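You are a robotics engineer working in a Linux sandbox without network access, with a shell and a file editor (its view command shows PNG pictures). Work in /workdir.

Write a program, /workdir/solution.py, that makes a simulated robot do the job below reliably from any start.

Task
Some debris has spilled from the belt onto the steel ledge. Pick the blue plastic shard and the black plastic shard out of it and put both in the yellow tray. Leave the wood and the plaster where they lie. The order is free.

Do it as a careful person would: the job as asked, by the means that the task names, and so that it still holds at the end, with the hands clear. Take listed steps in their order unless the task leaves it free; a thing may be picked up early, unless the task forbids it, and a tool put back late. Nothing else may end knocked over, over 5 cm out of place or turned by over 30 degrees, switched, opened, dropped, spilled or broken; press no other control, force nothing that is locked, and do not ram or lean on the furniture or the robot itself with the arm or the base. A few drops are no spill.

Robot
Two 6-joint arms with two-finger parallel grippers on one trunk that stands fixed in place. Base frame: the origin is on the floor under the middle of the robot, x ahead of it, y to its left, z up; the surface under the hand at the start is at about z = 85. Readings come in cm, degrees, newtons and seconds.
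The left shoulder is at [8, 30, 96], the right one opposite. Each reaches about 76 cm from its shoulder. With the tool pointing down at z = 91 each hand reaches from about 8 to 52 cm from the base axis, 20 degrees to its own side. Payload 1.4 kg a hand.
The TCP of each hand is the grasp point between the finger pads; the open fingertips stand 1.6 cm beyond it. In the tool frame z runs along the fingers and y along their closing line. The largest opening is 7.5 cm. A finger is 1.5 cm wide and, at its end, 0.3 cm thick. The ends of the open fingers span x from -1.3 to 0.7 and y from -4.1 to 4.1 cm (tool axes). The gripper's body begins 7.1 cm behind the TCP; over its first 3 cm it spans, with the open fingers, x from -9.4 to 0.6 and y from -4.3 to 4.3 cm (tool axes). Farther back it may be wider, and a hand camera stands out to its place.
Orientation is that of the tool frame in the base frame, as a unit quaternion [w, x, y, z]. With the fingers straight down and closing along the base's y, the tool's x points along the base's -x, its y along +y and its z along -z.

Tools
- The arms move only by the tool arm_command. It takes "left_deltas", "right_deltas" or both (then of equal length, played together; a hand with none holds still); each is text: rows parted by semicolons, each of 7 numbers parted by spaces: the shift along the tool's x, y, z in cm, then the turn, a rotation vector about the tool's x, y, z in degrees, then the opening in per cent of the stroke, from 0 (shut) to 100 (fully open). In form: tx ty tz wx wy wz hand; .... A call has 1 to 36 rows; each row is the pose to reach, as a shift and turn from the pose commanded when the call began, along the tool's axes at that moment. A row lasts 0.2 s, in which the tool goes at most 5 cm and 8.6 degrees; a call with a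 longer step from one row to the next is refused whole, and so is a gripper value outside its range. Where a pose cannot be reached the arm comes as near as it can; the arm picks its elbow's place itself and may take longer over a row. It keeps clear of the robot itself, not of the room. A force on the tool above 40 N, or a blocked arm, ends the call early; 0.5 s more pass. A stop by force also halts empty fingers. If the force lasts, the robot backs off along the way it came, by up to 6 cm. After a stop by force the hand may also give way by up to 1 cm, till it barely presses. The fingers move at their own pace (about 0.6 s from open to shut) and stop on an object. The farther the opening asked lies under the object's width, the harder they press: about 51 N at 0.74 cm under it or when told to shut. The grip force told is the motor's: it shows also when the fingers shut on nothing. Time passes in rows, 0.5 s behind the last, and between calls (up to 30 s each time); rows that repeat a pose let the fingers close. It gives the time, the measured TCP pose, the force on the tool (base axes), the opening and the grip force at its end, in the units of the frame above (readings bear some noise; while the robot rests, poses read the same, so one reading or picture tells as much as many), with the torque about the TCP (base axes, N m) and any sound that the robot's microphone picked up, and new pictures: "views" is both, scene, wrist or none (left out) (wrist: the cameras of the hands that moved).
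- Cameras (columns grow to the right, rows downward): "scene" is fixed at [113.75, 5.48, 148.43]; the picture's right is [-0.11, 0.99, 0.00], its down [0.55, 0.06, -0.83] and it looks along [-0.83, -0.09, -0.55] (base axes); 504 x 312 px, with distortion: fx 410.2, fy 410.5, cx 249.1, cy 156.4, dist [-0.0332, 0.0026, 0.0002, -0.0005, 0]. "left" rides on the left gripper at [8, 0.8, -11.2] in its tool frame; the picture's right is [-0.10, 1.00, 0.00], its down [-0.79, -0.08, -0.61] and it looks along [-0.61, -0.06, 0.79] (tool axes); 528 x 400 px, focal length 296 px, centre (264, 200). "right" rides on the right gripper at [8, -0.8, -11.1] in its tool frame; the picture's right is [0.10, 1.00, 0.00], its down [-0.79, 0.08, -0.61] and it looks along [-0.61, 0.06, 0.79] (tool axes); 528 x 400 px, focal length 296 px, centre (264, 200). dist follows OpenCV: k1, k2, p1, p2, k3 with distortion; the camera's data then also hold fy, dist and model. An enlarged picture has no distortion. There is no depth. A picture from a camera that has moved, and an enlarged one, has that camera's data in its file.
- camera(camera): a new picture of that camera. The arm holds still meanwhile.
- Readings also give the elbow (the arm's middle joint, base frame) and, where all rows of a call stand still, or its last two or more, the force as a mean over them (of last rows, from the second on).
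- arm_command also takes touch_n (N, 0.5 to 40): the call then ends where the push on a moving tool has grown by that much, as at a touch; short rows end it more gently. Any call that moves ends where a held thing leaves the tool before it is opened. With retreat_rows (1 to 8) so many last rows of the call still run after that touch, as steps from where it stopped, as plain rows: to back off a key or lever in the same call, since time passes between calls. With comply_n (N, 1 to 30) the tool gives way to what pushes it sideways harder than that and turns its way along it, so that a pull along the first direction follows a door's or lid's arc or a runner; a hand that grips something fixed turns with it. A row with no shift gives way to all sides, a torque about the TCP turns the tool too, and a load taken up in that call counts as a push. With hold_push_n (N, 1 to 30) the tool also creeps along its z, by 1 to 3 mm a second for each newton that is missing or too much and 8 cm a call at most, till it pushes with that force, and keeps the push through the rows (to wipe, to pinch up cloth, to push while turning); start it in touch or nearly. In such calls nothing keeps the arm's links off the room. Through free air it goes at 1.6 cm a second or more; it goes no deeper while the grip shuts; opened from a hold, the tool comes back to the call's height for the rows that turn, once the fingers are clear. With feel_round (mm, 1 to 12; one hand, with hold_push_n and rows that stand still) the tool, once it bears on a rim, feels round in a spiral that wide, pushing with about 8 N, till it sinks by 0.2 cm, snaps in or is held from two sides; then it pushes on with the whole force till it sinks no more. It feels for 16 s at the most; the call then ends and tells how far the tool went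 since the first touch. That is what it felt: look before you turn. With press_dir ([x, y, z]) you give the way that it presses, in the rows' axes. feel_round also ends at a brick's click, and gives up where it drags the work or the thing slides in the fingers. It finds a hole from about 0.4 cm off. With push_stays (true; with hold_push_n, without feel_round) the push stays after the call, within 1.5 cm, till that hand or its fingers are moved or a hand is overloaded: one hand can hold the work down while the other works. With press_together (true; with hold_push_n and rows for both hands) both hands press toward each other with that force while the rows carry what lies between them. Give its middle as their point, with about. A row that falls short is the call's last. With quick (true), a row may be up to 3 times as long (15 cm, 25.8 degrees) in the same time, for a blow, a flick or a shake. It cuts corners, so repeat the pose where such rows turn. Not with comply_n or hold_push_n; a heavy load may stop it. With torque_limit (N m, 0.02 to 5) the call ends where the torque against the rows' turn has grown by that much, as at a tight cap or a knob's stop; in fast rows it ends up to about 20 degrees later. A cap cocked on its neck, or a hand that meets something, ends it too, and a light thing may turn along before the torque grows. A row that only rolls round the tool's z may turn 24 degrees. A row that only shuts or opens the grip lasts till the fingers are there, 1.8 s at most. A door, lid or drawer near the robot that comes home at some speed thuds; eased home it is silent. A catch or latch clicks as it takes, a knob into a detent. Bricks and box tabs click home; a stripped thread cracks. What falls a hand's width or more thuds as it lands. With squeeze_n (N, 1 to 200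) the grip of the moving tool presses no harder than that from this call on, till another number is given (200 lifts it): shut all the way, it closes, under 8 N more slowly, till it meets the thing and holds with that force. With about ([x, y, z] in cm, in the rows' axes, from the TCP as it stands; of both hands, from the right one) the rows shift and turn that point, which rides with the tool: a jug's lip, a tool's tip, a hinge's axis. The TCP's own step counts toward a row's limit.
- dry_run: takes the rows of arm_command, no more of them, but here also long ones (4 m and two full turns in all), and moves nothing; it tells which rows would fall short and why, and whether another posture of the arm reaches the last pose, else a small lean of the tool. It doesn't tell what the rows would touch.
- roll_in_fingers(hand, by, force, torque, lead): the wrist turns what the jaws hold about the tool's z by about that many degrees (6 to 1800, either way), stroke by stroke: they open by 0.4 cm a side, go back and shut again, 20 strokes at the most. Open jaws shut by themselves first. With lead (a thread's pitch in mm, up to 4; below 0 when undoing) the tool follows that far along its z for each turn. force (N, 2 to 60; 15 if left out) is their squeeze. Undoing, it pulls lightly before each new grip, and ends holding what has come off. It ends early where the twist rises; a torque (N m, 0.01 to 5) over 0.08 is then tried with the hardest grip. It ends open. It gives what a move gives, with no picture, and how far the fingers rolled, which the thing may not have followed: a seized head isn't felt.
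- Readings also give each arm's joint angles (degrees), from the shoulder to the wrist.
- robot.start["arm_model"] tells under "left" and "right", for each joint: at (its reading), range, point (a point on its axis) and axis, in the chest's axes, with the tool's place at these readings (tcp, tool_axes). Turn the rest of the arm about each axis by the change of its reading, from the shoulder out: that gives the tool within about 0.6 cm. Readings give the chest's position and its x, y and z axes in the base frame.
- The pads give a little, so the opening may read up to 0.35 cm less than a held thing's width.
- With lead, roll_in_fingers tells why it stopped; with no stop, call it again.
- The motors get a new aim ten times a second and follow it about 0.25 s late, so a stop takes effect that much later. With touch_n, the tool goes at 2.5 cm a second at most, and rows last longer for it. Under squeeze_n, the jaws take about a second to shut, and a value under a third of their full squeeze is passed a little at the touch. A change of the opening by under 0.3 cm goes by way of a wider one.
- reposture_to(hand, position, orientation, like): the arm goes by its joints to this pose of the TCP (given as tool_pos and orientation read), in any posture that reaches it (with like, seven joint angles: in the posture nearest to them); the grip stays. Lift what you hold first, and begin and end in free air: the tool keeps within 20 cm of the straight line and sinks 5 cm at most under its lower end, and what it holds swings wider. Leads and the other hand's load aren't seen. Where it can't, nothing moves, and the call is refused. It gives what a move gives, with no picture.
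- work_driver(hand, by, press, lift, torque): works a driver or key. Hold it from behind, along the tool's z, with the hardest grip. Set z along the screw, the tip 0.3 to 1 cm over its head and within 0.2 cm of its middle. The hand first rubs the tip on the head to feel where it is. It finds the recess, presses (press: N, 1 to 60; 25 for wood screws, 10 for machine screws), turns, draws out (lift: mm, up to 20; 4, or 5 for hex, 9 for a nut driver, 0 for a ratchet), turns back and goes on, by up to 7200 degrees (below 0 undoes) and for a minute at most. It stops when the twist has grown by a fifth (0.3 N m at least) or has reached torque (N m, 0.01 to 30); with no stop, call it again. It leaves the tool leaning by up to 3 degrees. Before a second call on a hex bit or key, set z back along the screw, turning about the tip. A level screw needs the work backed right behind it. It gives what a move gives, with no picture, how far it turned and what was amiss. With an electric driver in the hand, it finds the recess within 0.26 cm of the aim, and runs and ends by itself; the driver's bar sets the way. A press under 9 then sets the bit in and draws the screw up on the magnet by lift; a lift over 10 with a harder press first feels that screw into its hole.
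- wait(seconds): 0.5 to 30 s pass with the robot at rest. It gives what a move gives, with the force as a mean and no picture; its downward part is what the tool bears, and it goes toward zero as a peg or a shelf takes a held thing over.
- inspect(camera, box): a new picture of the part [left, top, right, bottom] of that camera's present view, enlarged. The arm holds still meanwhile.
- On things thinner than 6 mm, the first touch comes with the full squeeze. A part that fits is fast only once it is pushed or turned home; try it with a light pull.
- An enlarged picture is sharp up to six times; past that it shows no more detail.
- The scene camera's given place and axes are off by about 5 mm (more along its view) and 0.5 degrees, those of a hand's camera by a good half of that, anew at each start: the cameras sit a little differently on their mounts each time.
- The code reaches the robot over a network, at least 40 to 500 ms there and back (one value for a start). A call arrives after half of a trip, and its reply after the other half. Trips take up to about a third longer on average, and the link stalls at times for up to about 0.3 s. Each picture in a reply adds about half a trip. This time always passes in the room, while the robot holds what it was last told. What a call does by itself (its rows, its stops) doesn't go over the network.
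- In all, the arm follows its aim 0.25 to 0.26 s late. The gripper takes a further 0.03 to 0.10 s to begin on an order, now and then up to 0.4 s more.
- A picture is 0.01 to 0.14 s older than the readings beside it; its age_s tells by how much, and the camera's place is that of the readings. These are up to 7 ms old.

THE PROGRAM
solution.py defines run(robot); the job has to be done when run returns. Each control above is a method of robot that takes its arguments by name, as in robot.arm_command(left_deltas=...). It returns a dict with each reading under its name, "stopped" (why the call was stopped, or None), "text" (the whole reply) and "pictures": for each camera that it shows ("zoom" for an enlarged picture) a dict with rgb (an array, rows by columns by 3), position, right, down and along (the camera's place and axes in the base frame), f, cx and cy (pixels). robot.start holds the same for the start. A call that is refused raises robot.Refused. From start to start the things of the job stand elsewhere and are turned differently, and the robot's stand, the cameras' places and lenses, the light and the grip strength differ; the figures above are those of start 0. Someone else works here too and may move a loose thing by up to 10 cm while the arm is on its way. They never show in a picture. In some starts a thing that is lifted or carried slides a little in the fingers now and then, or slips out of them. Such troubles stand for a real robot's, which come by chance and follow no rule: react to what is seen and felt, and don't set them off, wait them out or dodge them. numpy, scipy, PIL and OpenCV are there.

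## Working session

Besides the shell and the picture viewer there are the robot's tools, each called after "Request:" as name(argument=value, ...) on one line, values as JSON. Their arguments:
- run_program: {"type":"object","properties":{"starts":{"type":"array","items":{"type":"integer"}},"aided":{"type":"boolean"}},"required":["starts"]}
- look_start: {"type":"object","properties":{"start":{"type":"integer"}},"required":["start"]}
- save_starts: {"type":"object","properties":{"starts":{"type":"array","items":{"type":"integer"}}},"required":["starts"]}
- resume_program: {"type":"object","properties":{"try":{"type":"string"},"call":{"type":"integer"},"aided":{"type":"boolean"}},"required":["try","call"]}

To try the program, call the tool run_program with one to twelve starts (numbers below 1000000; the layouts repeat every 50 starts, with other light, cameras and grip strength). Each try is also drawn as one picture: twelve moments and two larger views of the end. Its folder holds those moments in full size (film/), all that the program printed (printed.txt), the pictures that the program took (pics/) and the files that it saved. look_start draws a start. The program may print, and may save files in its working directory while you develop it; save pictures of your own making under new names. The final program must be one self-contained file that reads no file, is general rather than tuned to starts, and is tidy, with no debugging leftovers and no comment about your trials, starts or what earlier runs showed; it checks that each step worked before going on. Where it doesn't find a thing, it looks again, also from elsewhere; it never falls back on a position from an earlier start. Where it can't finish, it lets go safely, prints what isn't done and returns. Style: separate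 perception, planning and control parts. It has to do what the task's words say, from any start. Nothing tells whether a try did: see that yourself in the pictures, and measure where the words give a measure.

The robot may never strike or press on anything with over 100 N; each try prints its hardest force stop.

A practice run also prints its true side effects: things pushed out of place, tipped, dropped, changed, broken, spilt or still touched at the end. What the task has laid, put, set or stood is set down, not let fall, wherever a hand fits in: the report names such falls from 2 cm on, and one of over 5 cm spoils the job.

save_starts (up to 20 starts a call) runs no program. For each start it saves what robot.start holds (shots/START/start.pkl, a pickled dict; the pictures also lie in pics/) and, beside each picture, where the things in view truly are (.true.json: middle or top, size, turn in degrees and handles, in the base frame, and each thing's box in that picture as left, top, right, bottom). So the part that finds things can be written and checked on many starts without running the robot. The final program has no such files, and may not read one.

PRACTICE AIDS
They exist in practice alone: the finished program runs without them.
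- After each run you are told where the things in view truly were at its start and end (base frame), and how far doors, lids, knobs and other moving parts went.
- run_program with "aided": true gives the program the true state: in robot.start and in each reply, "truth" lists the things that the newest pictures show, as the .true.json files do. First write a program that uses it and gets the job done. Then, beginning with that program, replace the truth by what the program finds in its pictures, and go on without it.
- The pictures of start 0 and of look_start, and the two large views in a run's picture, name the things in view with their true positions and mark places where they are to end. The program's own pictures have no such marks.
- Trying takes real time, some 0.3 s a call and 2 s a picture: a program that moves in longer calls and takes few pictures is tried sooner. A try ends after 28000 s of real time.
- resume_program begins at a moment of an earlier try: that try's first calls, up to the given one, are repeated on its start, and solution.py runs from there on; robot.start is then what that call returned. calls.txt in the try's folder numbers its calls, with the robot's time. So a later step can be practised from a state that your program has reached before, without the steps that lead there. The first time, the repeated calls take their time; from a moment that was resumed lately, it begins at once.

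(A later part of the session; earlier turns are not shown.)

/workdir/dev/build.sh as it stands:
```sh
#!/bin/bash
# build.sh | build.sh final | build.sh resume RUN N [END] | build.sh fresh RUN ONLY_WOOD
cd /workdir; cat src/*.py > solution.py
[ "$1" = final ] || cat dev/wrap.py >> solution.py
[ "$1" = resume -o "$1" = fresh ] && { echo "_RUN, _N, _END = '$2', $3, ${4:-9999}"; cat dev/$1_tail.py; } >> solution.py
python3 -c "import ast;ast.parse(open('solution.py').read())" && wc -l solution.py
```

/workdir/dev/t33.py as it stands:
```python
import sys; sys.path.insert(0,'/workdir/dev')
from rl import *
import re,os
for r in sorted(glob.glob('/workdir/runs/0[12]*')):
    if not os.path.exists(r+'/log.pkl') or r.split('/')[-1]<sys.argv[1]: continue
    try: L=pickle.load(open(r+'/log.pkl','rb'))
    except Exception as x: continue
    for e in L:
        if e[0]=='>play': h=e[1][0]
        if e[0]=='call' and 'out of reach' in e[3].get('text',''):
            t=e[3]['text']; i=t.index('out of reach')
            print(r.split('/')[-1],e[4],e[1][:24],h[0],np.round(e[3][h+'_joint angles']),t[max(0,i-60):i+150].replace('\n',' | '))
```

Request:
run_program(starts=[28,128,54,68,62], aided=true)

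```text
start 28: the program ran to its end; ended at 448 s after 193 calls; force stops 0; side effects: none; picture: runs/029_start28/film.png
truly, at the start (base frame, cm): plastic shard middle [64.2, 35.8, 85.1], turned -82.0 degrees; plastic tray middle [47.7, 15.4, 88.7], turned -86.0 degrees; plastic shard middle [57.6, -9.2, 85.4], turned -164.0 degrees; chipboard chip middle [45.0, -20.8, 85.4], turned -90.0 degrees; pine stick middle [44.0, 46.0, 85.4], turned -50.0 degrees; plywood chip middle [59.0, -23.9, 85.6], turned -90.0 degrees; small plasterboard piece middle [59.0, 49.0, 85.4], turned -90.0 degrees; pine splinter middle [75.7, 32.8, 85.3], turned -48.0 degrees; pine splinter middle [75.8, 25.0, 85.3], turned -34.0 degrees; pine splinter middle [76.2, 38.8, 85.2], turned -66.0 degrees; pine splinter middle [80.4, 43.0, 85.2], turned -38.0 degrees; plaster lump middle [77.4, 9.2, 85.6], turned -47.0 degrees; weathered offcut middle [78.9, -11.8, 85.7], turned -136.0 degrees; pine splinter middle [74.9, 55.7, 85.2], turned -90.0 degrees; plaster lump middle [79.1, -11.0, 86.9], turned -62.0 degrees
truly, at the end (base frame, cm): plastic shard middle [45.6, 21.6, 85.5], turned 168.0 degrees; plastic tray middle [47.7, 15.6, 88.7], turned -86.0 degrees; plastic shard middle [45.0, 7.3, 85.8], turned -162.0 degrees; pine stick middle [44.0, 46.0, 85.4], turned -50.0 degrees; chipboard chip middle [45.0, -20.8, 85.4], turned -90.0 degrees; small plasterboard piece middle [59.0, 49.0, 85.4], turned -90.0 degrees; pine splinter middle [63.7, 36.2, 85.2], turned -91.0 degrees; plywood chip middle [59.0, -23.9, 85.6], turned -90.0 degrees; chipboard chip middle [74.8, -43.8, 86.8], turned -130.0 degrees; weathered splinter middle [75.7, -47.1, 89.2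], turned -127.0 degrees
the black shard lies in the tray
the blue shard lies in the tray

start 128: the program ran to its end; ended at 515 s after 204 calls; force stops 0; side effects: none; picture: runs/029_start128/film.png
truly, at the start (base frame, cm): plastic shard middle [64.2, 35.8, 85.1], turned -82.0 degrees; plastic tray middle [47.7, 15.4, 88.7], turned -86.0 degrees; plastic shard middle [57.6, -9.2, 85.4], turned -164.0 degrees; chipboard chip middle [45.0, -20.8, 85.4], turned -90.0 degrees; pine stick middle [44.0, 46.0, 85.4], turned -50.0 degrees; plywood chip middle [59.0, -23.9, 85.6], turned -90.0 degrees; small plasterboard piece middle [59.0, 49.0, 85.4], turned -90.0 degrees; pine splinter middle [75.7, 32.8, 85.3], turned -48.0 degrees; pine splinter middle [75.8, 25.0, 85.3], turned -34.0 degrees; weathered splinter middle [77.0, -29.3, 86.5], turned -117.0 degrees; chipboard chip middle [74.8, -43.8, 86.8], turned -130.0 degrees; pine splinter middle [77.6, -40.5, 86.8], turned -103.0 degrees; weathered splinter middle [75.7, -47.1, 89.2], turned -127.0 degrees; chipboard piece middle [79.7, -28.3, 85.6], turned -66.0 degrees; pine splinter middle [80.8, -30.5, 86.5], turned -127.0 degrees; plaster lump middle [79.6, -19.9, 85.4], turned -155.0 degrees
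truly, at the end (base frame, cm): plastic shard middle [44.4, 22.2, 85.5], turned 173.0 degrees; plastic tray middle [47.7, 15.6, 88.7], turned -86.0 degrees; plastic shard middle [44.8, 6.9, 85.8], turned -163.0 degrees; pine stick middle [44.0, 46.0, 85.4], turned -50.0 degrees; chipboard chip middle [45.0, -20.8, 85.4], turned -90.0 degrees; small plasterboard piece middle [59.0, 49.0, 85.4], turned -90.0 degrees; pine splinter middle [63.9, 37.3, 85.2], turned -93.0 degrees; plywood chip middle [59.0, -23.9, 85.6], turned -90.0 degrees; chipboard chip middle [74.8, -43.8, 86.8], turned -130.0 degrees; weathered splinter middle [75.7, -47.1, 89.2], turned -127.0 degrees
the black shard lies in the tray
the blue shard lies in the tray

start 54: the program ran to its end; ended at 321 s after 125 calls; force stops 0; side effects: none; picture: runs/029_start54/film.png
truly, at the start (base frame, cm): plastic shard middle [49.1, 27.1, 85.1], turned 99.0 degrees; plastic tray middle [47.0, 5.0, 88.7], turned -90.0 degrees; plastic shard middle [47.8, -20.5, 85.4], turned -120.0 degrees; chipboard chip middle [40.0, -25.8, 85.4], turned -90.0 degrees; pine splinter middle [49.1, 29.2, 85.5], turned 92.0 degrees; pine stick middle [39.0, 41.0, 85.4], turned -50.0 degrees; plywood chip middle [54.0, -28.9, 85.6], turned -90.0 degrees; small plasterboard piece middle [54.0, 44.0, 85.4], turned -90.0 degrees; pine splinter middle [70.7, 27.8, 85.3], turned -48.0 degrees; pine splinter middle [71.2, 33.8, 85.2], turned -66.0 degrees; weathered splinter middle [72.0, -34.3, 86.5], turned -117.0 degrees; pine splinter middle [70.8, 20.0, 85.3], turned -34.0 degrees; chipboard chip middle [69.8, -48.8, 86.8], turned -130.0 degrees; plaster lump middle [74.6, -24.9, 85.4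], turned -155.0 degrees; chipboard piece middle [74.7, -33.3, 85.6], turned -66.0 degrees; pine splinter middle [72.6, -45.5, 86.8], turned -103.0 degrees
truly, at the end (base frame, cm): plastic shard middle [42.7, 13.8, 85.5], turned -20.0 degrees; plastic tray middle [47.0, 5.0, 88.7], turned -90.0 degrees; plastic shard middle [43.9, -3.3, 85.8], turned -172.0 degrees; pine stick middle [39.0, 41.0, 85.4], turned -50.0 degrees; chipboard chip middle [40.0, -25.8, 85.4], turned -90.0 degrees; pine splinter middle [47.0, 28.3, 85.2], turned 91.0 degrees; small plasterboard piece middle [54.0, 44.0, 85.4], turned -90.0 degrees; plywood chip middle [54.0, -28.9, 85.6], turned -90.0 degrees; chipboard chip middle [69.8, -48.8, 86.8], turned -130.0 degrees; weathered splinter middle [70.7, -52.1, 89.2], turned -127.0 degrees; pine splinter middle [69.9, 50.7, 85.2], turned -90.0 degrees; pine splinter middle [71.2, 33.8, 85.2], turned -66.0 degrees; pine splinter middle [72.6, -45.5, 86.8], turned -103.0 degrees; weathered splinter middle [72.0, -34.3, 86.5], turned -117.0 degrees; pine splinter middle [70.7, 27.8, 85.3], turned -48.0 degrees
the black shard lies in the tray
the blue shard lies in the tray

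start 68: the program ran to its end; ended at 639 s after 250 calls; force stops 0; side effects: none; picture: runs/029_start68/film.png
truly, at the start (base frame, cm): plastic shard middle [49.2, 18.3, 85.1], turned -93.0 degrees; plastic tray middle [55.3, -4.9, 88.7], turned -101.0 degrees; plastic shard middle [67.3, -26.9, 85.4], turned 135.0 degrees; pine stick middle [49.0, 31.0, 85.4], turned -50.0 degrees; chipboard chip middle [50.0, -35.8, 85.4], turned -90.0 degrees; pine splinter middle [48.7, 16.3, 85.5], turned -100.0 degrees; small plasterboard piece middle [64.0, 34.0, 85.4], turned -90.0 degrees; plywood chip middle [64.0, -38.9, 85.6], turned -90.0 degrees; pine splinter middle [79.9, 40.7, 85.2], turned -90.0 degrees; pine splinter middle [81.2, 23.8, 85.2], turned -66.0 degrees; pine splinter middle [80.7, 17.8, 85.3], turned -48.0 degrees; weathered offcut middle [83.9, -26.8, 85.7], turned -136.0 degrees
truly, at the end (base frame, cm): plastic shard middle [52.8, 2.0, 85.5], turned -176.0 degrees; plastic tray middle [55.3, -4.9, 88.7], turned -101.0 degrees; plastic shard middle [50.4, -12.9, 85.8], turned 175.0 degrees; chipboard chip middle [50.0, -35.8, 85.4], turned -90.0 degrees; pine stick middle [49.0, 31.0, 85.4], turned -50.0 degrees; pine splinter middle [45.6, 16.3, 85.2], turned -101.0 degrees; plywood chip middle [64.0, -38.9, 85.6], turned -90.0 degrees; small plasterboard piece middle [64.0, 34.0, 85.4], turned -90.0 degrees
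truly, parts that move: emergency stop slides from 0 (shut) to 8 (open) mm: 0 at the start, 0 to 0 on the way, 0 at the end
the black shard lies in the tray
the blue shard lies in the tray

start 62: the program ran to its end; ended at 356 s after 148 calls; force stops 0; side effects: none; picture: runs/029_start62/film.png
truly, at the start (base frame, cm): plastic shard middle [54.4, 21.4, 85.1], turned -167.0 degrees; plastic tray middle [50.0, 0.5, 88.7], turned 89.0 degrees; plastic shard middle [59.8, -34.9, 85.4], turned -136.0 degrees; pine stick middle [49.0, 31.0, 85.4], turned -50.0 degrees; chipboard chip middle [50.0, -35.8, 85.4], turned -90.0 degrees; pine splinter middle [52.3, 21.3, 85.5], turned -174.0 degrees; small plasterboard piece middle [64.0, 34.0, 85.4], turned -90.0 degrees; plywood chip middle [64.0, -38.9, 85.6], turned -90.0 degrees
truly, at the end (base frame, cm): plastic shard middle [52.4, 9.6, 85.5], turned -167.0 degrees; plastic tray middle [50.0, 0.5, 88.7], turned 89.0 degrees; plastic shard middle [48.2, 1.1, 85.8], turned -112.0 degrees; chipboard chip middle [50.0, -35.8, 85.4], turned -90.0 degrees; pine stick middle [49.0, 31.0, 85.4], turned -50.0 degrees; pine splinter middle [51.3, 22.0, 85.2], turned -172.0 degrees; plywood chip middle [64.0, -38.9, 85.6], turned -90.0 degrees; small plasterboard piece middle [64.0, 34.0, 85.4], turned -90.0 degrees
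the black shard lies in the tray
the blue shard lies in the tray
```

```bash
cd /workdir && python3 dev/sum.py 029; python3 dev/t33.py 029 | cut -c1-330
```

```text
029_start128 SS |19 r black y12p24c4...w1.6w1.6w1.6w1.5 |59 l slide y-30p40c13.... |81 l slide y-30p35c13.... |105 l slide y-15p24c12.... |128 l slide y-15p24c13.... |151 l wood y105p-4c10...w1.4 |171 l blue y114p-0c8...w3.2w3.2w3.2w3.2 W3.2/0 calls 204 cpu 107 wood 3.6cm -4deg tray 0.2cm 0deg
029_start28 SS |19 r black y12p24c4....w1.6w1.6w1.6w1.5 |66 l slide y-30p40c14.... |89 l slide y-30p30c13.... |109 l slide y-15p24c12... |124 l slide y-15p24c14... |140 l wood y115p-4c17...w1.4 |161 l blue y114p-0c12...w3.4w3.4w3.4w3.3 W2.0/0 calls 193 cpu 115 wood 2.5cm -2deg tray 0.2cm 0deg
029_start54 SS |19 r black y54p16c3...w3.1w1.8w1.6w1.6 |55 l slide y90p-25c8... |71 l wood y115p-0c4...w1.4 |92 l blue y96p-4c2...w4.4w3.4w3.4w3.3 W2.4/0 calls 125 cpu 61 wood 2.3cm -1deg tray 0.0cm 0deg
029_start62 SS |19 r black y36p24c4....w1.6w1.6w1.6w1.6 |56 l slide y105p-16c12... |73 l slide y-15p24c11... |90 l wood y30p8c8...w1.4 |113 l blue y6p16c6...w3.4w3.4w3.4w3.3 W1.1/0 calls 148 cpu 78 wood 1.2cm 2deg tray 0.0cm 0deg
029_start68 SS |21 r slide y30p40c11.... |44 r slide y30p40c10..... |70 r slide y30p35c10.... |94 r slide y15p30c11... |113 l wood y100p-16c12.....w1.4 |145 l slide y-30p35c7.... |166 l blue y78p4c2....w3.4w3.4w3.3w3.3 |201 r slide y-0p24c13... |216 r black y-48p16c8...w1.6w1.6w1.6w1.6 W4.0/0 calls 250 cpu 139 wood 3.1cm -1deg tray 0.0cm 0deg
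```

```bash
cd /workdir && dev/build.sh final && cp solution.py dev/solution_v030.py && grep -n 'truth\|pickle\|open(' solution.py; python3 -m pyflakes solution.py 2>&1 | head
```

```text
1913 solution.py
448:def in_the_open(border, seen):
510:    border = border[outermost & in_the_open(border, ~picture.hidden)]
733:                 and in_the_open(border, view.seen).mean() > 0.97)
python3.13: No module named pyflakes
```

Request:
run_program(starts=[30,31,32,33,34,35,36,37,38,39], aided=false)

```text
start 30: the program ran to its end; ended at 484 s after 173 calls; force stops 0; side effects: none; picture: runs/030_start30/film.png
truly, at the start (base frame, cm): plastic shard middle [62.9, 28.6, 85.1], turned 91.0 degrees; plastic tray middle [50.8, 5.5, 88.7], turned -85.0 degrees; plastic shard middle [47.3, -22.0, 85.4], turned 141.0 degrees; chipboard chip middle [45.0, -30.8, 85.4], turned -90.0 degrees; pine stick middle [44.0, 36.0, 85.4], turned -50.0 degrees; plywood chip middle [59.0, -33.9, 85.6], turned -90.0 degrees; small plasterboard piece middle [59.0, 39.0, 85.4], turned -90.0 degrees; pine splinter middle [63.3, 30.6, 85.5], turned 83.0 degrees; pine splinter middle [76.2, 28.8, 85.2], turned -66.0 degrees; pine splinter middle [75.7, 22.8, 85.3], turned -48.0 degrees; weathered splinter middle [77.0, -39.3, 86.5], turned -117.0 degrees; pine splinter middle [74.9, 45.7, 85.2], turned -90.0 degrees; pine splinter middle [75.8, 15.0, 85.3], turned -34.0 degrees; weathered offcut middle [78.9, -21.8, 85.7], turned -136.0 degrees; pine splinter middle [80.4, 33.0, 85.2], turned -38.0 degrees; pine splinter middle [80.8, -25.2, 86.7], turned -158.0 degrees
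truly, at the end (base frame, cm): plastic shard middle [50.4, 12.3, 85.5], turned -109.0 degrees; plastic tray middle [50.8, 5.6, 88.7], turned -85.0 degrees; plastic shard middle [45.5, -3.4, 85.8], turned -144.0 degrees; pine stick middle [44.0, 36.0, 85.4], turned -50.0 degrees; chipboard chip middle [45.0, -30.8, 85.4], turned -90.0 degrees; small plasterboard piece middle [59.0, 39.0, 85.4], turned -90.0 degrees; plywood chip middle [59.0, -33.9, 85.6], turned -90.0 degrees; pine splinter middle [63.4, 30.6, 85.2], turned 84.0 degrees
the black shard lies in the tray
the blue shard lies in the tray

start 31: the program ran to its end; ended at 406 s after 180 calls; force stops 0; side effects: none; picture: runs/030_start31/film.png
truly, at the start (base frame, cm): plastic shard middle [58.3, 29.8, 85.1], turned -66.0 degrees; plastic tray middle [50.1, 5.5, 88.7], turned -106.0 degrees; plastic shard middle [61.6, -18.0, 85.4], turned 90.0 degrees; chipboard chip middle [45.0, -25.8, 85.4], turned -90.0 degrees; pine stick middle [44.0, 41.0, 85.4], turned -50.0 degrees; plywood chip middle [59.0, -28.9, 85.6], turned -90.0 degrees; pine splinter middle [58.8, 27.8, 85.5], turned -73.0 degrees; small plasterboard piece middle [59.0, 44.0, 85.4], turned -90.0 degrees; weathered splinter middle [77.0, -34.3, 86.5], turned -117.0 degrees; chipboard chip middle [74.8, -48.8, 86.8], turned -130.0 degrees; plaster lump middle [79.6, -24.9, 85.4], turned -155.0 degrees; chipboard piece middle [79.7, -33.3, 85.6], turned -66.0 degrees; pine splinter middle [77.6, -45.5, 86.8], turned -103.0 degrees; weathered offcut middle [78.9, -16.8, 85.7], turned -136.0 degrees; pine splinter middle [80.8, -35.5, 86.5], turned -127.0 degrees; plaster lump middle [79.1, -16.0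, 86.9], turned -62.0 degrees
truly, at the end (base frame, cm): plastic shard middle [48.1, 13.3, 85.5], turned 73.0 degrees; plastic tray middle [50.1, 5.5, 88.7], turned -106.0 degrees; plastic shard middle [42.0, -0.9, 85.8], turned 162.0 degrees; pine stick middle [44.0, 41.0, 85.4], turned -50.0 degrees; chipboard chip middle [45.0, -25.8, 85.4], turned -90.0 degrees; small plasterboard piece middle [59.0, 44.0, 85.4], turned -90.0 degrees; plywood chip middle [59.0, -28.9, 85.6], turned -90.0 degrees; pine splinter middle [58.4, 27.1, 85.2], turned -75.0 degrees
the black shard lies in the tray
the blue shard lies in the tray

start 32: the program ran to its end; ended at 286 s after 110 calls; force stops 0; side effects: none; picture: runs/030_start32/film.png
truly, at the start (base frame, cm): plastic shard middle [53.2, 33.4, 85.1], turned -126.0 degrees; plastic tray middle [44.4, 4.6, 88.7], turned 91.0 degrees; plastic shard middle [52.6, -15.9, 85.4], turned 98.0 degrees; chipboard chip middle [40.0, -25.8, 85.4], turned -90.0 degrees; plywood chip middle [54.0, -28.9, 85.6], turned -90.0 degrees; pine stick middle [39.0, 41.0, 85.4], turned -50.0 degrees; emergency stop middle [40.0, 81.5, 94.1], slid to 0.0 (shut 0.0, open 0.8); small plasterboard piece middle [54.0, 44.0, 85.4], turned -90.0 degrees; pine splinter middle [51.7, 32.0, 85.5], turned -133.0 degrees; belt stop button middle [39.5, 90.5, 92.0], slid to -0.0 (shut 0.0, open 0.4); chipboard chip middle [69.8, -48.8, 86.8], turned -130.0 degrees; pine splinter middle [72.6, -45.5, 86.8], turned -103.0 degrees; weathered offcut middle [73.9, -16.8, 85.7], turned -136.0 degrees; weathered offcut middle [76.5, -44.5, 85.7], turned -154.0 degrees; pine splinter middle [69.9, 50.7, 85.2], turned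 -90.0 degrees; belt start button middle [39.5, 98.5, 92.0], slid to -0.0 (shut 0.0, open 0.4)
truly, at the end (base frame, cm): plastic shard middle [42.6, 11.0, 85.5], turned 159.0 degrees; plastic tray middle [44.4, 4.6, 88.7], turned 91.0 degrees; plastic shard middle [44.5, -6.1, 85.8], turned -55.0 degrees; pine stick middle [39.0, 41.0, 85.4], turned -50.0 degrees; chipboard chip middle [40.0, -25.8, 85.4], turned -90.0 degrees; pine splinter middle [48.9, 32.0, 85.2], turned -137.0 degrees; small plasterboard piece middle [54.0, 44.0, 85.4], turned -90.0 degrees; plywood chip middle [54.0, -28.9, 85.6], turned -90.0 degrees; emergency stop middle [40.0, 81.5, 94.1], slid to 0.0 (shut 0.0, open 0.8); weathered splinter middle [70.7, -52.1, 89.2], turned -127.0 degrees; pine splinter middle [69.9, 50.7, 85.2], turned -90.0 degrees; pine splinter middle [71.2, 33.8, 85.2], turned -66.0 degrees; pine splinter middle [70.7, 27.8, 85.3], turned -48.0 degrees
truly, parts that move: emergency stop slides from 0 (shut) to 8 (open) mm: 0 at the start, 0 to 0 on the way, 0 at the end; belt stop button slides from 0 (shut) to 4 (open) mm: -0 at the start, -0 to -0 on the way, -0 at the end; belt start button slides from 0 (shut) to 4 (open) mm: -0 at the start, -0 to -0 on the way, -0 at the end
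the black shard lies in the tray
the blue shard lies in the tray

start 33: the program ran to its end; ended at 252 s after 104 calls; force stops 0; side effects: none; picture: runs/030_start33/film.png
truly, at the start (base frame, cm): plastic shard middle [41.2, 32.4, 85.1], turned -127.0 degrees; plastic tray middle [42.9, 10.0, 88.7], turned -88.0 degrees; plastic shard middle [53.0, -15.2, 85.4], turned -92.0 degrees; pine stick middle [39.0, 46.0, 85.4], turned -50.0 degrees; chipboard chip middle [40.0, -20.8, 85.4], turned -90.0 degrees; pine splinter middle [39.7, 31.0, 85.5], turned -134.0 degrees; plywood chip middle [54.0, -23.9, 85.6], turned -90.0 degrees; small plasterboard piece middle [54.0, 49.0, 85.4], turned -90.0 degrees; pine splinter middle [69.9, 55.7, 85.2], turned -90.0 degrees; weathered offcut middle [73.9, -11.8, 85.7], turned -136.0 degrees; pine offcut middle [77.1, -48.5, 85.7], turned -146.0 degrees; pine splinter middle [72.2, -57.2, 86.7], turned -3.0 degrees; weathered splinter middle [73.7, 64.5, 85.3], turned -63.0 degrees
truly, at the end (base frame, cm): plastic shard middle [40.0, 16.7, 85.5], turned 162.0 degrees; plastic tray middle [42.7, 9.6, 88.7], turned -88.0 degrees; plastic shard middle [43.2, -1.4, 85.8], turned 131.0 degrees; pine stick middle [39.0, 46.0, 85.4], turned -50.0 degrees; pine splinter middle [37.5, 31.0, 85.2], turned -136.0 degrees; small plasterboard piece middle [54.0, 49.0, 85.4], turned -90.0 degrees; chipboard chip middle [40.0, -20.8, 85.4], turned -90.0 degrees; plywood chip middle [54.0, -23.9, 85.6], turned -90.0 degrees; pine splinter middle [71.2, 38.8, 85.2], turned -66.0 degrees; pine splinter middle [70.7, 32.8, 85.3], turned -48.0 degrees; pine splinter middle [72.6, -40.5, 86.8],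 turned -103.0 degrees
the black shard lies in the tray
the blue shard lies in the tray

start 34: the program ran to its end; ended at 341 s after 130 calls; force stops 0; side effects: none; picture: runs/030_start34/film.png
truly, at the start (base frame, cm): plastic shard middle [52.8, 38.7, 85.1], turned -32.0 degrees; plastic tray middle [45.3, 13.7, 88.7], turned 3.0 degrees; plastic shard middle [49.5, -17.8, 85.4], turned -113.0 degrees; chipboard chip middle [40.0, -20.8, 85.4], turned -90.0 degrees; plywood chip middle [54.0, -23.9, 85.6], turned -90.0 degrees; pine splinter middle [54.3, 37.2, 85.5], turned -39.0 degrees; pine stick middle [39.0, 46.0, 85.4], turned -50.0 degrees; small plasterboard piece middle [54.0, 49.0, 85.4], turned -90.0 degrees; weathered splinter middle [72.0, -29.3, 86.5], turned -117.0 degrees; pine splinter middle [70.8, 25.0, 85.3], turned -34.0 degrees; chipboard piece middle [74.7, -28.3, 85.6], turned -66.0 degrees; pine splinter middle [75.8, -30.5, 86.5], turned -127.0 degrees; plaster lump middle [72.4, 9.2, 85.6], turned -47.0 degrees; plaster lump middle [74.6, -19.9, 85.4], turned -155.0 degrees; weathered offcut middle [76.5, -39.5, 85.7], turned -154.0 degrees; weathered offcut middle [73.9, -11.8, 85.7], turned -136.0 degrees
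truly, at the end (base frame, cm): plastic shard middle [39.6, 15.1, 85.5], turned -18.0 degrees; plastic tray middle [45.3, 13.6, 88.7], turned 4.0 degrees; plastic shard middle [37.2, 6.8, 85.8], turned -96.0 degrees; pine stick middle [39.0, 46.0, 85.4], turned -50.0 degrees; chipboard chip middle [40.0, -20.8, 85.4], turned -90.0 degrees; small plasterboard piece middle [54.0, 49.0, 85.4], turned -90.0 degrees; pine splinter middle [55.2, 37.4, 85.2], turned -40.0 degrees; plywood chip middle [54.0, -23.9, 85.6], turned -90.0 degrees; pine splinter middle [71.2, 38.8, 85.2], turned -66.0 degrees; pine splinter middle [70.7, 32.8, 85.3], turned -48.0 degrees; pine splinter middle [69.9, 55.7, 85.2], turned -90.0 degrees; weathered splinter middle [72.0, -29.3, 86.5], turned -117.0 degrees
the black shard lies in the tray
the blue shard lies in the tray

start 35: the program ran to its end; ended at 1060 s after 350 calls; force stops 0; side effects: none; picture: runs/030_start35/film.png
truly, at the start (base frame, cm): plastic shard middle [55.5, 22.1, 85.1], turned -140.0 degrees; plastic tray middle [46.9, -6.0, 88.7], turned -92.0 degrees; plastic shard middle [64.8, -26.9, 85.4], turned 98.0 degrees; chipboard chip middle [45.0, -30.8, 85.4], turned -90.0 degrees; pine stick middle [44.0, 36.0, 85.4], turned -50.0 degrees; pine splinter middle [53.7, 21.1, 85.5], turned -147.0 degrees; plywood chip middle [59.0, -33.9, 85.6], turned -90.0 degrees; small plasterboard piece middle [59.0, 39.0, 85.4], turned -90.0 degrees; pine splinter middle [74.9, 45.7, 85.2], turned -90.0 degrees; weathered splinter middle [77.0, -39.3, 86.5], turned -117.0 degrees; weathered offcut middle [78.9, -21.8, 85.7], turned -136.0 degrees; chipboard piece middle [79.7, -38.3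, 85.6], turned -66.0 degrees; chipboard chip middle [74.8, -53.8, 86.8], turned -130.0 degrees
truly, at the end (base frame, cm): plastic shard middle [42.8, 3.0, 85.5], turned -177.0 degrees; plastic tray middle [46.9, -6.0, 88.7], turned -92.0 degrees; plastic shard middle [64.8, -26.9, 85.4], turned 98.0 degrees; pine stick middle [44.0, 36.0, 85.4], turned -50.0 degrees; chipboard chip middle [45.0, -30.8, 85.4], turned -90.0 degrees; small plasterboard piece middle [59.0, 39.0, 85.4], turned -90.0 degrees; pine splinter middle [51.4, 22.4, 85.2], turned -150.0 degrees; plywood chip middle [59.0, -33.9, 85.6], turned -90.0 degrees
truly, parts that move: emergency stop slides from 0 (shut) to 8 (open) mm: 0 at the start, 0 to 0 on the way, 0 at the end
black shard: it is not to be seen
black shard: it is not to be seen
black shard: it is not to be seen
black shard: it is not to be seen
black shard: it is not to be seen
black shard: it is not to be seen
black shard: it is not to be seen
black shard: it is not to be seen
black shard: it is not to be seen
black shard: it is not to be seen
black shard: it is not to be seen
black shard: it is not to be seen
black shard: it is not to be seen
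black shard: it is not to be seen
black shard: it is not to be seen
black shard: it is not to be seen
black shard: it is not to be seen
black shard: it is not to be seen
black shard: it is not to be seen
black shard: it is not to be seen
not done: the black shard was not seen in the tray
the blue shard lies in the tray

start 36: the program ran to its end; ended at 587 s after 242 calls; force stops 0; side effects: chip batten was pushed out of place; picture: runs/030_start36/film.png
truly, at the start (base frame, cm): plastic shard middle [60.9, 29.1, 85.1], turned -98.0 degrees; plastic tray middle [52.0, 0.0, 88.7], turned 100.0 degrees; plastic shard middle [58.7, -32.6, 85.4], turned 80.0 degrees; chipboard chip middle [50.0, -25.8, 85.4], turned -90.0 degrees; pine stick middle [49.0, 41.0, 85.4], turned -50.0 degrees; pine splinter middle [60.3, 27.2, 85.5], turned -105.0 degrees; plywood chip middle [64.0, -28.9, 85.6], turned -90.0 degrees; small plasterboard piece middle [64.0, 44.0, 85.4], turned -90.0 degrees; pine splinter middle [80.7, 27.8, 85.3], turned -48.0 degrees; pine splinter middle [80.8, 20.0, 85.3], turned -34.0 degrees; weathered splinter middle [82.0, -34.3, 86.5], turned -117.0 degrees; chipboard chip middle [79.8, -48.8, 86.8], turned -130.0 degrees; pine splinter middle [79.9, 50.7, 85.2], turned -90.0 degrees
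truly, at the end (base frame, cm): plastic shard middle [45.8, 8.1, 85.5], turned 1.0 degrees; plastic tray middle [52.0, 0.2, 88.7], turned 99.0 degrees; plastic shard middle [50.2, -8.9, 85.8], turned -153.0 degrees; pine stick middle [49.0, 41.0, 85.4], turned -50.0 degrees; chipboard chip middle [50.0, -25.8, 85.4], turned -90.0 degrees; small plasterboard piece middle [64.0, 44.0, 85.4], turned -90.0 degrees; pine splinter middle [60.8, 27.8, 85.2], turned -141.0 degrees; plywood chip middle [64.0, -28.9, 85.6], turned -90.0 degrees; emergency stop middle [50.0, 81.5, 94.1], slid to 0.0 (shut 0.0, open 0.8)
truly, parts that move: emergency stop slides from 0 (shut) to 8 (open) mm: 0 at the start, 0 to 0 on the way, 0 at the end
blue shard: the fingers hold nothing
wood: it is no longer where it was
wood: it is no longer where it was
wood: it is no longer where it was
the black shard lies in the tray
the blue shard lies in the tray
not done: the wood that lay on a shard was not seen back at its place

start 37: the program ran to its end; ended at 274 s after 123 calls; force stops 0; side effects: none; picture: runs/030_start37/film.png
truly, at the start (base frame, cm): plastic shard middle [52.7, 25.8, 85.1], turned 161.0 degrees; plastic tray middle [49.4, 3.6, 88.7], turned -92.0 degrees; plastic shard middle [57.6, -19.7, 85.4], turned 33.0 degrees; chipboard chip middle [45.0, -25.8, 85.4], turned -90.0 degrees; pine splinter middle [50.9, 26.8, 85.5], turned 154.0 degrees; pine stick middle [44.0, 41.0, 85.4], turned -50.0 degrees; plywood chip middle [59.0, -28.9, 85.6], turned -90.0 degrees; small plasterboard piece middle [59.0, 44.0, 85.4], turned -90.0 degrees; pine splinter middle [75.7, 27.8, 85.3], turned -48.0 degrees; pine splinter middle [76.2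, 33.8, 85.2], turned -66.0 degrees; pine splinter middle [75.8, 20.0, 85.3], turned -34.0 degrees; weathered splinter middle [77.0, -34.3, 86.5], turned -117.0 degrees; chipboard chip middle [74.8, -48.8, 86.8], turned -130.0 degrees; plaster lump middle [79.6, -24.9, 85.4], turned -155.0 degrees; pine splinter middle [74.9, 50.7, 85.2], turned -90.0 degrees; chipboard piece middle [79.7, -33.3, 85.6], turned -66.0 degrees
truly, at the end (base frame, cm): plastic shard middle [47.2, 10.2, 85.5], turned 159.0 degrees; plastic tray middle [49.4, 3.6, 88.7], turned -92.0 degrees; plastic shard middle [51.6, -0.3, 85.8], turned 37.0 degrees; pine stick middle [44.0, 41.0, 85.4], turned -50.0 degrees; chipboard chip middle [45.0, -25.8, 85.4], turned -90.0 degrees; pine splinter middle [48.8, 27.0, 85.2], turned 155.0 degrees; small plasterboard piece middle [59.0, 44.0, 85.4], turned -90.0 degrees; plywood chip middle [59.0, -28.9, 85.6], turned -90.0 degrees; emergency stop middle [45.0, 81.5, 94.1], slid to 0.0 (shut 0.0, open 0.8)
truly, parts that move: emergency stop slides from 0 (shut) to 8 (open) mm: 0 at the start, 0 to 0 on the way, 0 at the end
the black shard lies in the tray
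the blue shard lies in the tray

start 38: the program ran to its end; ended at 370 s after 136 calls; force stops 0; side effects: none; picture: runs/030_start38/film.png
truly, at the start (base frame, cm): plastic shard middle [54.3, 38.1, 85.1], turned -5.0 degrees; plastic tray middle [46.2, 16.9, 88.7], turned -98.0 degrees; plastic shard middle [48.8, -16.0, 85.4], turned 51.0 degrees; chipboard chip middle [40.0, -20.8, 85.4], turned -90.0 degrees; plywood chip middle [54.0, -23.9, 85.6], turned -90.0 degrees; pine stick middle [39.0, 46.0, 85.4], turned -50.0 degrees; small plasterboard piece middle [54.0, 49.0, 85.4], turned -90.0 degrees; emergency stop middle [40.0, 86.5, 94.1], slid to 0.0 (shut 0.0, open 0.8); weathered splinter middle [72.0, -29.3, 86.5], turned -117.0 degrees; chipboard chip middle [69.8, -43.8, 86.8], turned -130.0 degrees; chipboard piece middle [74.7, -28.3, 85.6], turned -66.0 degrees; weathered offcut middle [76.5, -39.5, 85.7], turned -154.0 degrees; pine block middle [76.7, -40.3, 88.6], turned -114.0 degrees; weathered offcut middle [73.9, -11.8, 85.7], turned -136.0 degrees; weathered splinter middle [78.2, -14.8, 86.8], turned -99.0 degrees; pine offcut middle [77.1, -48.5, 85.7], turned -146.0 degrees
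truly, at the end (base frame, cm): plastic shard middle [46.2, 23.8, 85.5], turned -8.0 degrees; plastic tray middle [46.2, 17.0, 88.7], turned -98.0 degrees; plastic shard middle [40.1, 7.4, 85.8], turned 81.0 degrees; pine stick middle [39.0, 46.0, 85.4], turned -50.0 degrees; small plasterboard piece middle [54.0, 49.0, 85.4], turned -90.0 degrees; chipboard chip middle [40.0, -20.8, 85.4], turned -90.0 degrees; pine splinter middle [55.9, 37.7, 85.2], turned -13.0 degrees; plywood chip middle [54.0, -23.9, 85.6], turned -90.0 degrees; pine splinter middle [71.2, 38.8, 85.2], turned -66.0 degrees; pine splinter middle [70.7, 32.8, 85.3], turned -48.0 degrees; pine splinter middle [72.6, -40.5, 86.8], turned -103.0 degrees; pine splinter middle [69.9, 55.7, 85.2], turned -90.0 degrees; weathered splinter middle [72.0, -29.3, 86.5], turned -117.0 degrees; pine splinter middle [72.2, -57.2, 86.7], turned -3.0 degrees; pine splinter middle [70.8, 25.0, 85.3], turned -34.0 degrees
truly, parts that move: emergency stop slides from 0 (shut) to 8 (open) mm: 0 at the start, 0 to 0 on the way, 0 at the end
the black shard lies in the tray
the blue shard lies in the tray

start 39: the program ran to its end; ended at 416 s after 170 calls; force stops 0; side effects: none; picture: runs/030_start39/film.png
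truly, at the start (base frame, cm): plastic shard middle [52.2, 32.9, 85.1], turned -170.0 degrees; plastic tray middle [43.5, 12.9, 88.7], turned -87.0 degrees; plastic shard middle [56.1, -12.8, 85.4], turned 120.0 degrees; chipboard chip middle [40.0, -20.8, 85.4], turned -90.0 degrees; plywood chip middle [54.0, -23.9, 85.6], turned -90.0 degrees; small plasterboard piece middle [54.0, 49.0, 85.4], turned -90.0 degrees; weathered splinter middle [72.0, -29.3, 86.5], turned -117.0 degrees; chipboard chip middle [69.8, -43.8, 86.8], turned -130.0 degrees; pine splinter middle [50.1, 32.9, 85.5], turned -177.0 degrees; weathered splinter middle [70.7, -47.1, 89.2], turned -127.0 degrees; chipboard piece middle [74.7, -28.3, 85.6], turned -66.0 degrees; pine splinter middle [75.8, -30.5, 86.5], turned -127.0 degrees; weathered offcut middle [76.5, -39.5, 85.7], turned -154.0 degrees; pine block middle [76.7, -40.3, 88.6], turned -114.0 degrees; weathered offcut middle [73.9, -11.8, 85.7], turned -136.0 degrees; pine splinter middle [75.8, -15.2, 86.7], turned -158.0 degrees
truly, at the end (base frame, cm): plastic shard middle [41.2, 19.3, 85.5], turned 169.0 degrees; plastic tray middle [43.5, 12.9, 88.7], turned -87.0 degrees; pine stick middle [39.0, 46.0, 85.4], turned -50.0 degrees; pine splinter middle [51.7, 34.5, 85.2], turned -178.0 degrees; small plasterboard piece middle [54.0, 49.0, 85.4], turned -90.0 degrees; chipboard chip middle [40.0, -20.8, 85.4], turned -90.0 degrees; plywood chip middle [54.0, -23.9, 85.6], turned -90.0 degrees; chipboard chip middle [69.8, -43.8, 86.8], turned -130.0 degrees; weathered splinter middle [70.7, -47.1, 89.2], turned -127.0 degrees; pine splinter middle [71.2, 38.8, 85.2], turned -66.0 degrees; pine splinter middle [70.7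, 32.8, 85.3], turned -48.0 degrees; pine splinter middle [69.9, 55.7, 85.2], turned -90.0 degrees; weathered splinter middle [72.0, -29.3, 86.5], turned -117.0 degrees; pine splinter middle [70.8, 25.0, 85.3], turned -34.0 degrees; pine splinter middle [72.2, -57.2, 86.7], turned -3.0 degrees
the black shard lies in the tray
the blue shard lies in the tray
```

View /workdir/runs/030_start35/film.png

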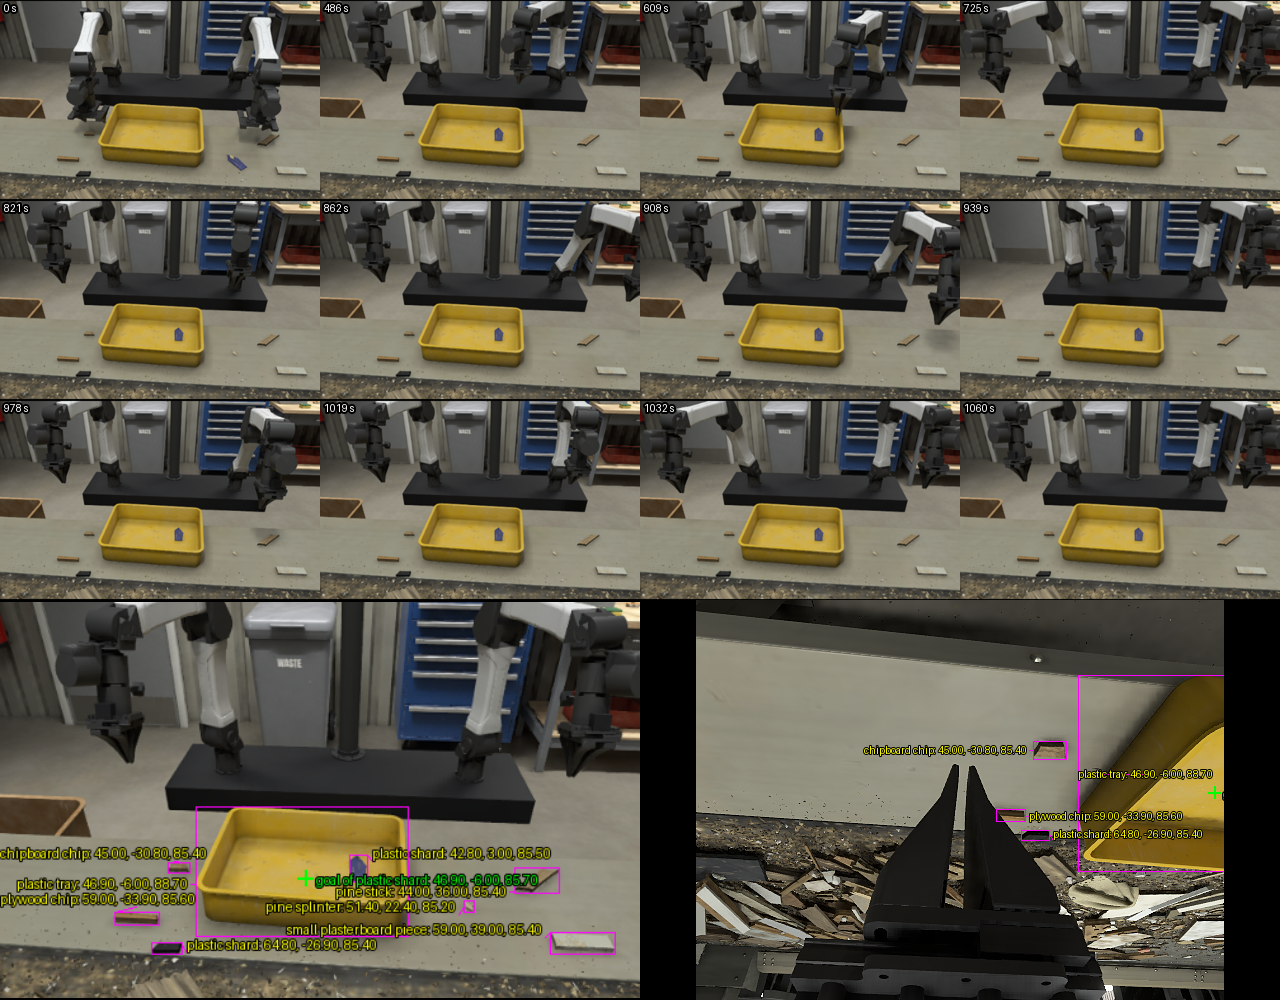

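```bash
cd /workdir && ls runs/030_start35 runs/030_start35/pics | head -60; head -40 runs/030_start35/calls.txt | cut -c1-150; cat dev/t14.py; cat dev/resume_tail.py dev/fresh_tail.py
```

```text
runs/030_start35:
calls.txt
film
film.png
pics
printed.txt
solution.py

runs/030_start35/pics:
000_left.json
000_left.png
000_right.json
000_right.png
000_scene.json
000_scene.png
007_left.json
007_left.png
007_scene.json
007_scene.png
009_left.json
009_left.png
009_scene.json
009_scene.png
011_left.json
011_left.png
011_scene.json
011_scene.png
015_right.json
015_right.png
015_scene.json
015_scene.png
017_right.json
017_right.png
017_scene.json
017_scene.png
019_right.json
019_right.png
019_scene.json
019_scene.png
023_left.json
023_left.png
023_scene.json
023_scene.png
025_left.json
025_left.png
025_scene.json
025_scene.png
027_left.json
027_left.png
027_scene.json
027_scene.png
031_right.json
031_right.png
031_scene.json
031_scene.png
033_right.json
033_right.png
033_scene.json
033_scene.png
035_right.json
1 3.7 s arm_command
2 6.1 s arm_command
3 9.2 s arm_command
4 11.7 s arm_command
5 12.4 s arm_command
6 16.2 s arm_command
7 17.0 s arm_command
8 20.5 s arm_command
9 21.3 s arm_command
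10 25.6 s arm_command
11 27.6 s arm_command
12 28.4 s arm_command
13 32.1 s arm_command
14 32.9 s arm_command
15 35.8 s arm_command
16 36.5 s arm_command
17 47.0 s arm_command
18 50.8 s arm_command
19 51.5 s arm_command
20 55.9 s arm_command
21 56.6 s arm_command
22 60.8 s arm_command
23 61.8 s arm_command
24 64.8 s arm_command
25 68.8 s arm_command
26 69.6 s arm_command
27 73.7 s arm_command
28 74.5 s arm_command
29 78.4 s arm_command
30 79.2 s arm_command
31 88.9 s arm_command
32 93.9 s arm_command
33 94.7 s arm_command
34 99.6 s arm_command
35 100.4 s arm_command
36 105.7 s arm_command
37 106.5 s arm_command
38 111.9 s arm_command
39 117.4 s arm_command
40 118.2 s arm_command
# detection regression on dev/set
__name__='x'; exec(open('/workdir/dev/rl.py').read())
ims=[]
for f in sorted(glob.glob(f'/workdir/dev/set/{sys.argv[1] if len(sys.argv)>1 else ""}*.pkl')):
    S=pickle.load(open(f,'rb')); t0=time.time(); line={k:'' for k in SHARDS}
    for n,where,d,T in S:
        p=Picture(**d)
        for k in SHARDS:
            if k.colour not in T: continue
            c=np.array(T[k.colour]['centre']); ex='examine' in where and p.camera!='scene'
            px=p.project(c); inview=(px>15).all() and (px<np.array(p.rgb.shape[1::-1])-15).all() and not p.hidden[int(px[1]),int(px[0])] and p.depth(c)>2
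            tray=Tray(np.array(T['tray']['centre'][:2]),T['tray']['yaw']); inview=inview and (tray.clearance(np.linspace(c+.3*UP,p.position,200))>0).all()
            if ex and not(inview and np.linalg.norm(p.position-c)<30): continue
            F=find_shards(p,k,around(c,15),85,.05) if ex else find_shards(p,k,WORK_AREA,85,.1)
            good=[s for s in F if np.linalg.norm(s.middle-c[:2])<3.5]; bad=[s for s in F if np.linalg.norm(s.middle-c[:2])>=3.5]
            tag=('E' if ex else p.camera[0])+str(n)
            if good: line[k]+=f' {tag}:{good[0].doubt:.1f}'
            elif inview: line[k]+=f' {tag}:MISS'
            for b in bad[:2]: line[k]+=f' [{tag} {b.middle.round(0)}:{b.doubt:.1f}]'
            for s,txt in [(b.middle,'FALSE') for b in bad[:1]]+([(c[:2],'MISS')] if inview and not good and p.camera!='scene' else []):
                q=np.int32(p.project(at_height(s,85.4))); im=cv2.copyMakeBorder(p.rgb[...,::-1].copy(),50,50,50,50,0)[q[1]:q[1]+100,q[0]:q[0]+100]
                if im.shape[:2]==(100,100): im=cv2.resize(im,None,fx=2,fy=2); cv2.putText(im,f'{f[-6:-4]} {tag} {k.colour[:3]} {txt}',(3,14),0,.45,(0,0,255),1); ims.append(im)
    for k in SHARDS: print(f[-15:-4],k.colour,line[k])
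    print('  ',round(time.time()-t0),'s',flush=True)
if ims: montage(ims[:48],'/workdir/dev/m1.png',8)
class _Replay:
    def __init__(s, r):
        L = [e for e in _pickle.load(open('/workdir/runs/%s/log.pkl' % _RUN, 'rb')) if e[0] == 'call']
        s._r = r; s.start = L[0][3]; s.Refused = r.Refused; s.q = L[1:_N + 1]; s.n = _N
    def __getattr__(s, n):
        def f(**k):
            s.n += not s.q
            if s.n > _END: raise RuntimeError('dev: end')
            return s.q.pop(0)[3] if s.q else getattr(s._r, n)(**k)
        return f
_run2 = run
def run(robot): _run2(_Replay(robot))
# start a fresh Job from a resumed moment, with the wood's home taken from the log
_C = {'Pose': Pose, 'Picture': Picture, 'Sighting': Sighting, 'Kind': Kind}
def _un(v):
    if isinstance(v, dict) and '_c' in v: return _C[v['_c']](**{k: _un(x) for k, x in v.items() if k != '_c'}) if v['_c'] in _C else v
    return [_un(x) for x in v] if isinstance(v, list) else v
class _Fresh:
    def __init__(s, r, L):
        s._r = r; s.Refused = r.Refused; o = r.start
        o = r.arm_command(views='both', **{h + '_deltas': f"0 0 0 0 0 0 {min(100, o[h + '_width'] / .075):.1f}" for h in SIDES})
        s.start = {**L[0][3], **o}
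    def __getattr__(s, n): return getattr(s._r, n)
_run2, _init = run, Job.__init__
def run(robot):
    L = _pickle.load(open('/workdir/runs/%s/log.pkl' % _RUN, 'rb'))
    p, z, s0 = _un(next(e for e in L if e[0] == 'study' and e[2]['wood'] is not None)[1])
    def init(s, r):
        _init(s, r); s.wood_home = study(p, z, find_shards(p, SHARDS[1], around(s0.middle, 15), 85, .05)[0]).wood
        if _N: s.confirmed = set(SHARDS)
    Job.__init__ = init
    _run2(_Fresh(robot, L))
```

```bash
cd /workdir && dev/build.sh
```

```text
1963 solution.py
```

Request:
run_program(starts=[35,36], aided=true)

```text
start 35: the program ran to its end; ended at 339 s after 118 calls; force stops 0; side effects: chip batten was pushed out of place; picture: runs/031_start35/film.png
truly, at the start (base frame, cm): plastic shard middle [55.5, 22.1, 85.1], turned -140.0 degrees; plastic tray middle [46.9, -6.0, 88.7], turned -92.0 degrees; plastic shard middle [64.8, -26.9, 85.4], turned 98.0 degrees; chipboard chip middle [45.0, -30.8, 85.4], turned -90.0 degrees; pine stick middle [44.0, 36.0, 85.4], turned -50.0 degrees; pine splinter middle [53.7, 21.1, 85.5], turned -147.0 degrees; plywood chip middle [59.0, -33.9, 85.6], turned -90.0 degrees; small plasterboard piece middle [59.0, 39.0, 85.4], turned -90.0 degrees; pine splinter middle [74.9, 45.7, 85.2], turned -90.0 degrees; weathered splinter middle [77.0, -39.3, 86.5], turned -117.0 degrees; weathered offcut middle [78.9, -21.8, 85.7], turned -136.0 degrees; chipboard piece middle [79.7, -38.3, 85.6], turned -66.0 degrees; chipboard chip middle [74.8, -53.8, 86.8], turned -130.0 degrees
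truly, at the end (base frame, cm): plastic shard middle [43.0, 3.0, 85.5], turned 180.0 degrees; plastic tray middle [47.0, -5.9, 88.7], turned -92.0 degrees; plastic shard middle [64.8, -26.9, 85.4], turned 98.0 degrees; pine stick middle [44.0, 36.0, 85.4], turned -50.0 degrees; chipboard chip middle [45.0, -30.8, 85.4], turned -90.0 degrees; small plasterboard piece middle [59.0, 39.0, 85.4], turned -90.0 degrees; plywood chip middle [59.0, -33.9, 85.6], turned -90.0 degrees; pine splinter middle [64.7, 37.0, 85.2], turned 69.0 degrees
truly, parts that move: emergency stop slides from 0 (shut) to 8 (open) mm: 0 at the start, 0 to 0 on the way, 0 at the end
black shard: it is not to be seen
black shard: it is not to be seen
black shard: it is not to be seen
black shard: it is not to be seen
blue shard: the fingers hold nothing
black shard: it is not to be seen
Traceback (most recent call last):
  File "solution.py", line 1663, in attempt
    step(*arguments)
    ~~~~^^^^^^^^^^^^
  File "solution.py", line 1680, in advance
    arm, shard = self.locate(kind)
                 ~~~~~~~~~~~^^^^^^
  File "solution.py", line 1797, in locate
    raise Setback("it is not to be seen")
<run_path>.Setback: it is not to be seen

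During handling of the above exception, another exception occurred:

Traceback (most recent call last):
  File "solution.py", line 1960, in run
    try: _run(_Proxy(robot))
         ~~~~^^^^^^^^^^^^^^^
  File "solution.py", line 1913, in run
    Job(robot).run()
    ~~~~~~~~~~~~~~^^
  File "solution.py", line 1652, in run
    self.attempt(f"{kind.colour} shard", self.advance, kind)
    ~~~~~~~~~~~~^^^^^^^^^^^^^^^^^^^^^^^^^^^^^^^^^^^^^^^^^^^^
  File "solution.py", line 1666, in attempt
    self.free_hands()
    ~~~~~~~~~~~~~~~^^
  File "solution.py", line 1956, in _fh
    if s.bad > 5: raise RuntimeError('dev: too many setbacks')
                  ^^^^^^^^^^^^^^^^^^^^^^^^^^^^^^^^^^^^^^^^^^^^
RuntimeError: dev: too many setbacks

start 36: the program ran to its end; ended at 541 s after 200 calls; force stops 0; side effects: none; picture: runs/031_start36/film.png
truly, at the start (base frame, cm): plastic shard middle [60.9, 29.1, 85.1], turned -98.0 degrees; plastic tray middle [52.0, 0.0, 88.7], turned 100.0 degrees; plastic shard middle [58.7, -32.6, 85.4], turned 80.0 degrees; chipboard chip middle [50.0, -25.8, 85.4], turned -90.0 degrees; pine stick middle [49.0, 41.0, 85.4], turned -50.0 degrees; pine splinter middle [60.3, 27.2, 85.5], turned -105.0 degrees; plywood chip middle [64.0, -28.9, 85.6], turned -90.0 degrees; small plasterboard piece middle [64.0, 44.0, 85.4], turned -90.0 degrees; pine splinter middle [80.7, 27.8, 85.3], turned -48.0 degrees; pine splinter middle [80.8, 20.0, 85.3], turned -34.0 degrees; weathered splinter middle [82.0, -34.3, 86.5], turned -117.0 degrees; chipboard chip middle [79.8, -48.8, 86.8], turned -130.0 degrees; pine splinter middle [79.9, 50.7, 85.2], turned -90.0 degrees
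truly, at the end (base frame, cm): plastic shard middle [49.6, 9.1, 85.5], turned -107.0 degrees; plastic tray middle [52.0, 0.0, 88.7], turned 100.0 degrees; plastic shard middle [49.9, -9.0, 85.8], turned -152.0 degrees; pine stick middle [49.0, 41.0, 85.4], turned -50.0 degrees; chipboard chip middle [50.0, -25.8, 85.4], turned -90.0 degrees; small plasterboard piece middle [64.0, 44.0, 85.4], turned -90.0 degrees; pine splinter middle [60.9, 27.5, 85.2], turned -109.0 degrees; plywood chip middle [64.0, -28.9, 85.6], turned -90.0 degrees; emergency stop middle [50.0, 81.5, 94.1], slid to 0.0 (shut 0.0, open 0.8)
truly, parts that move: emergency stop slides from 0 (shut) to 8 (open) mm: 0 at the start, 0 to 0 on the way, 0 at the end
the black shard lies in the tray
the blue shard lies in the tray
```

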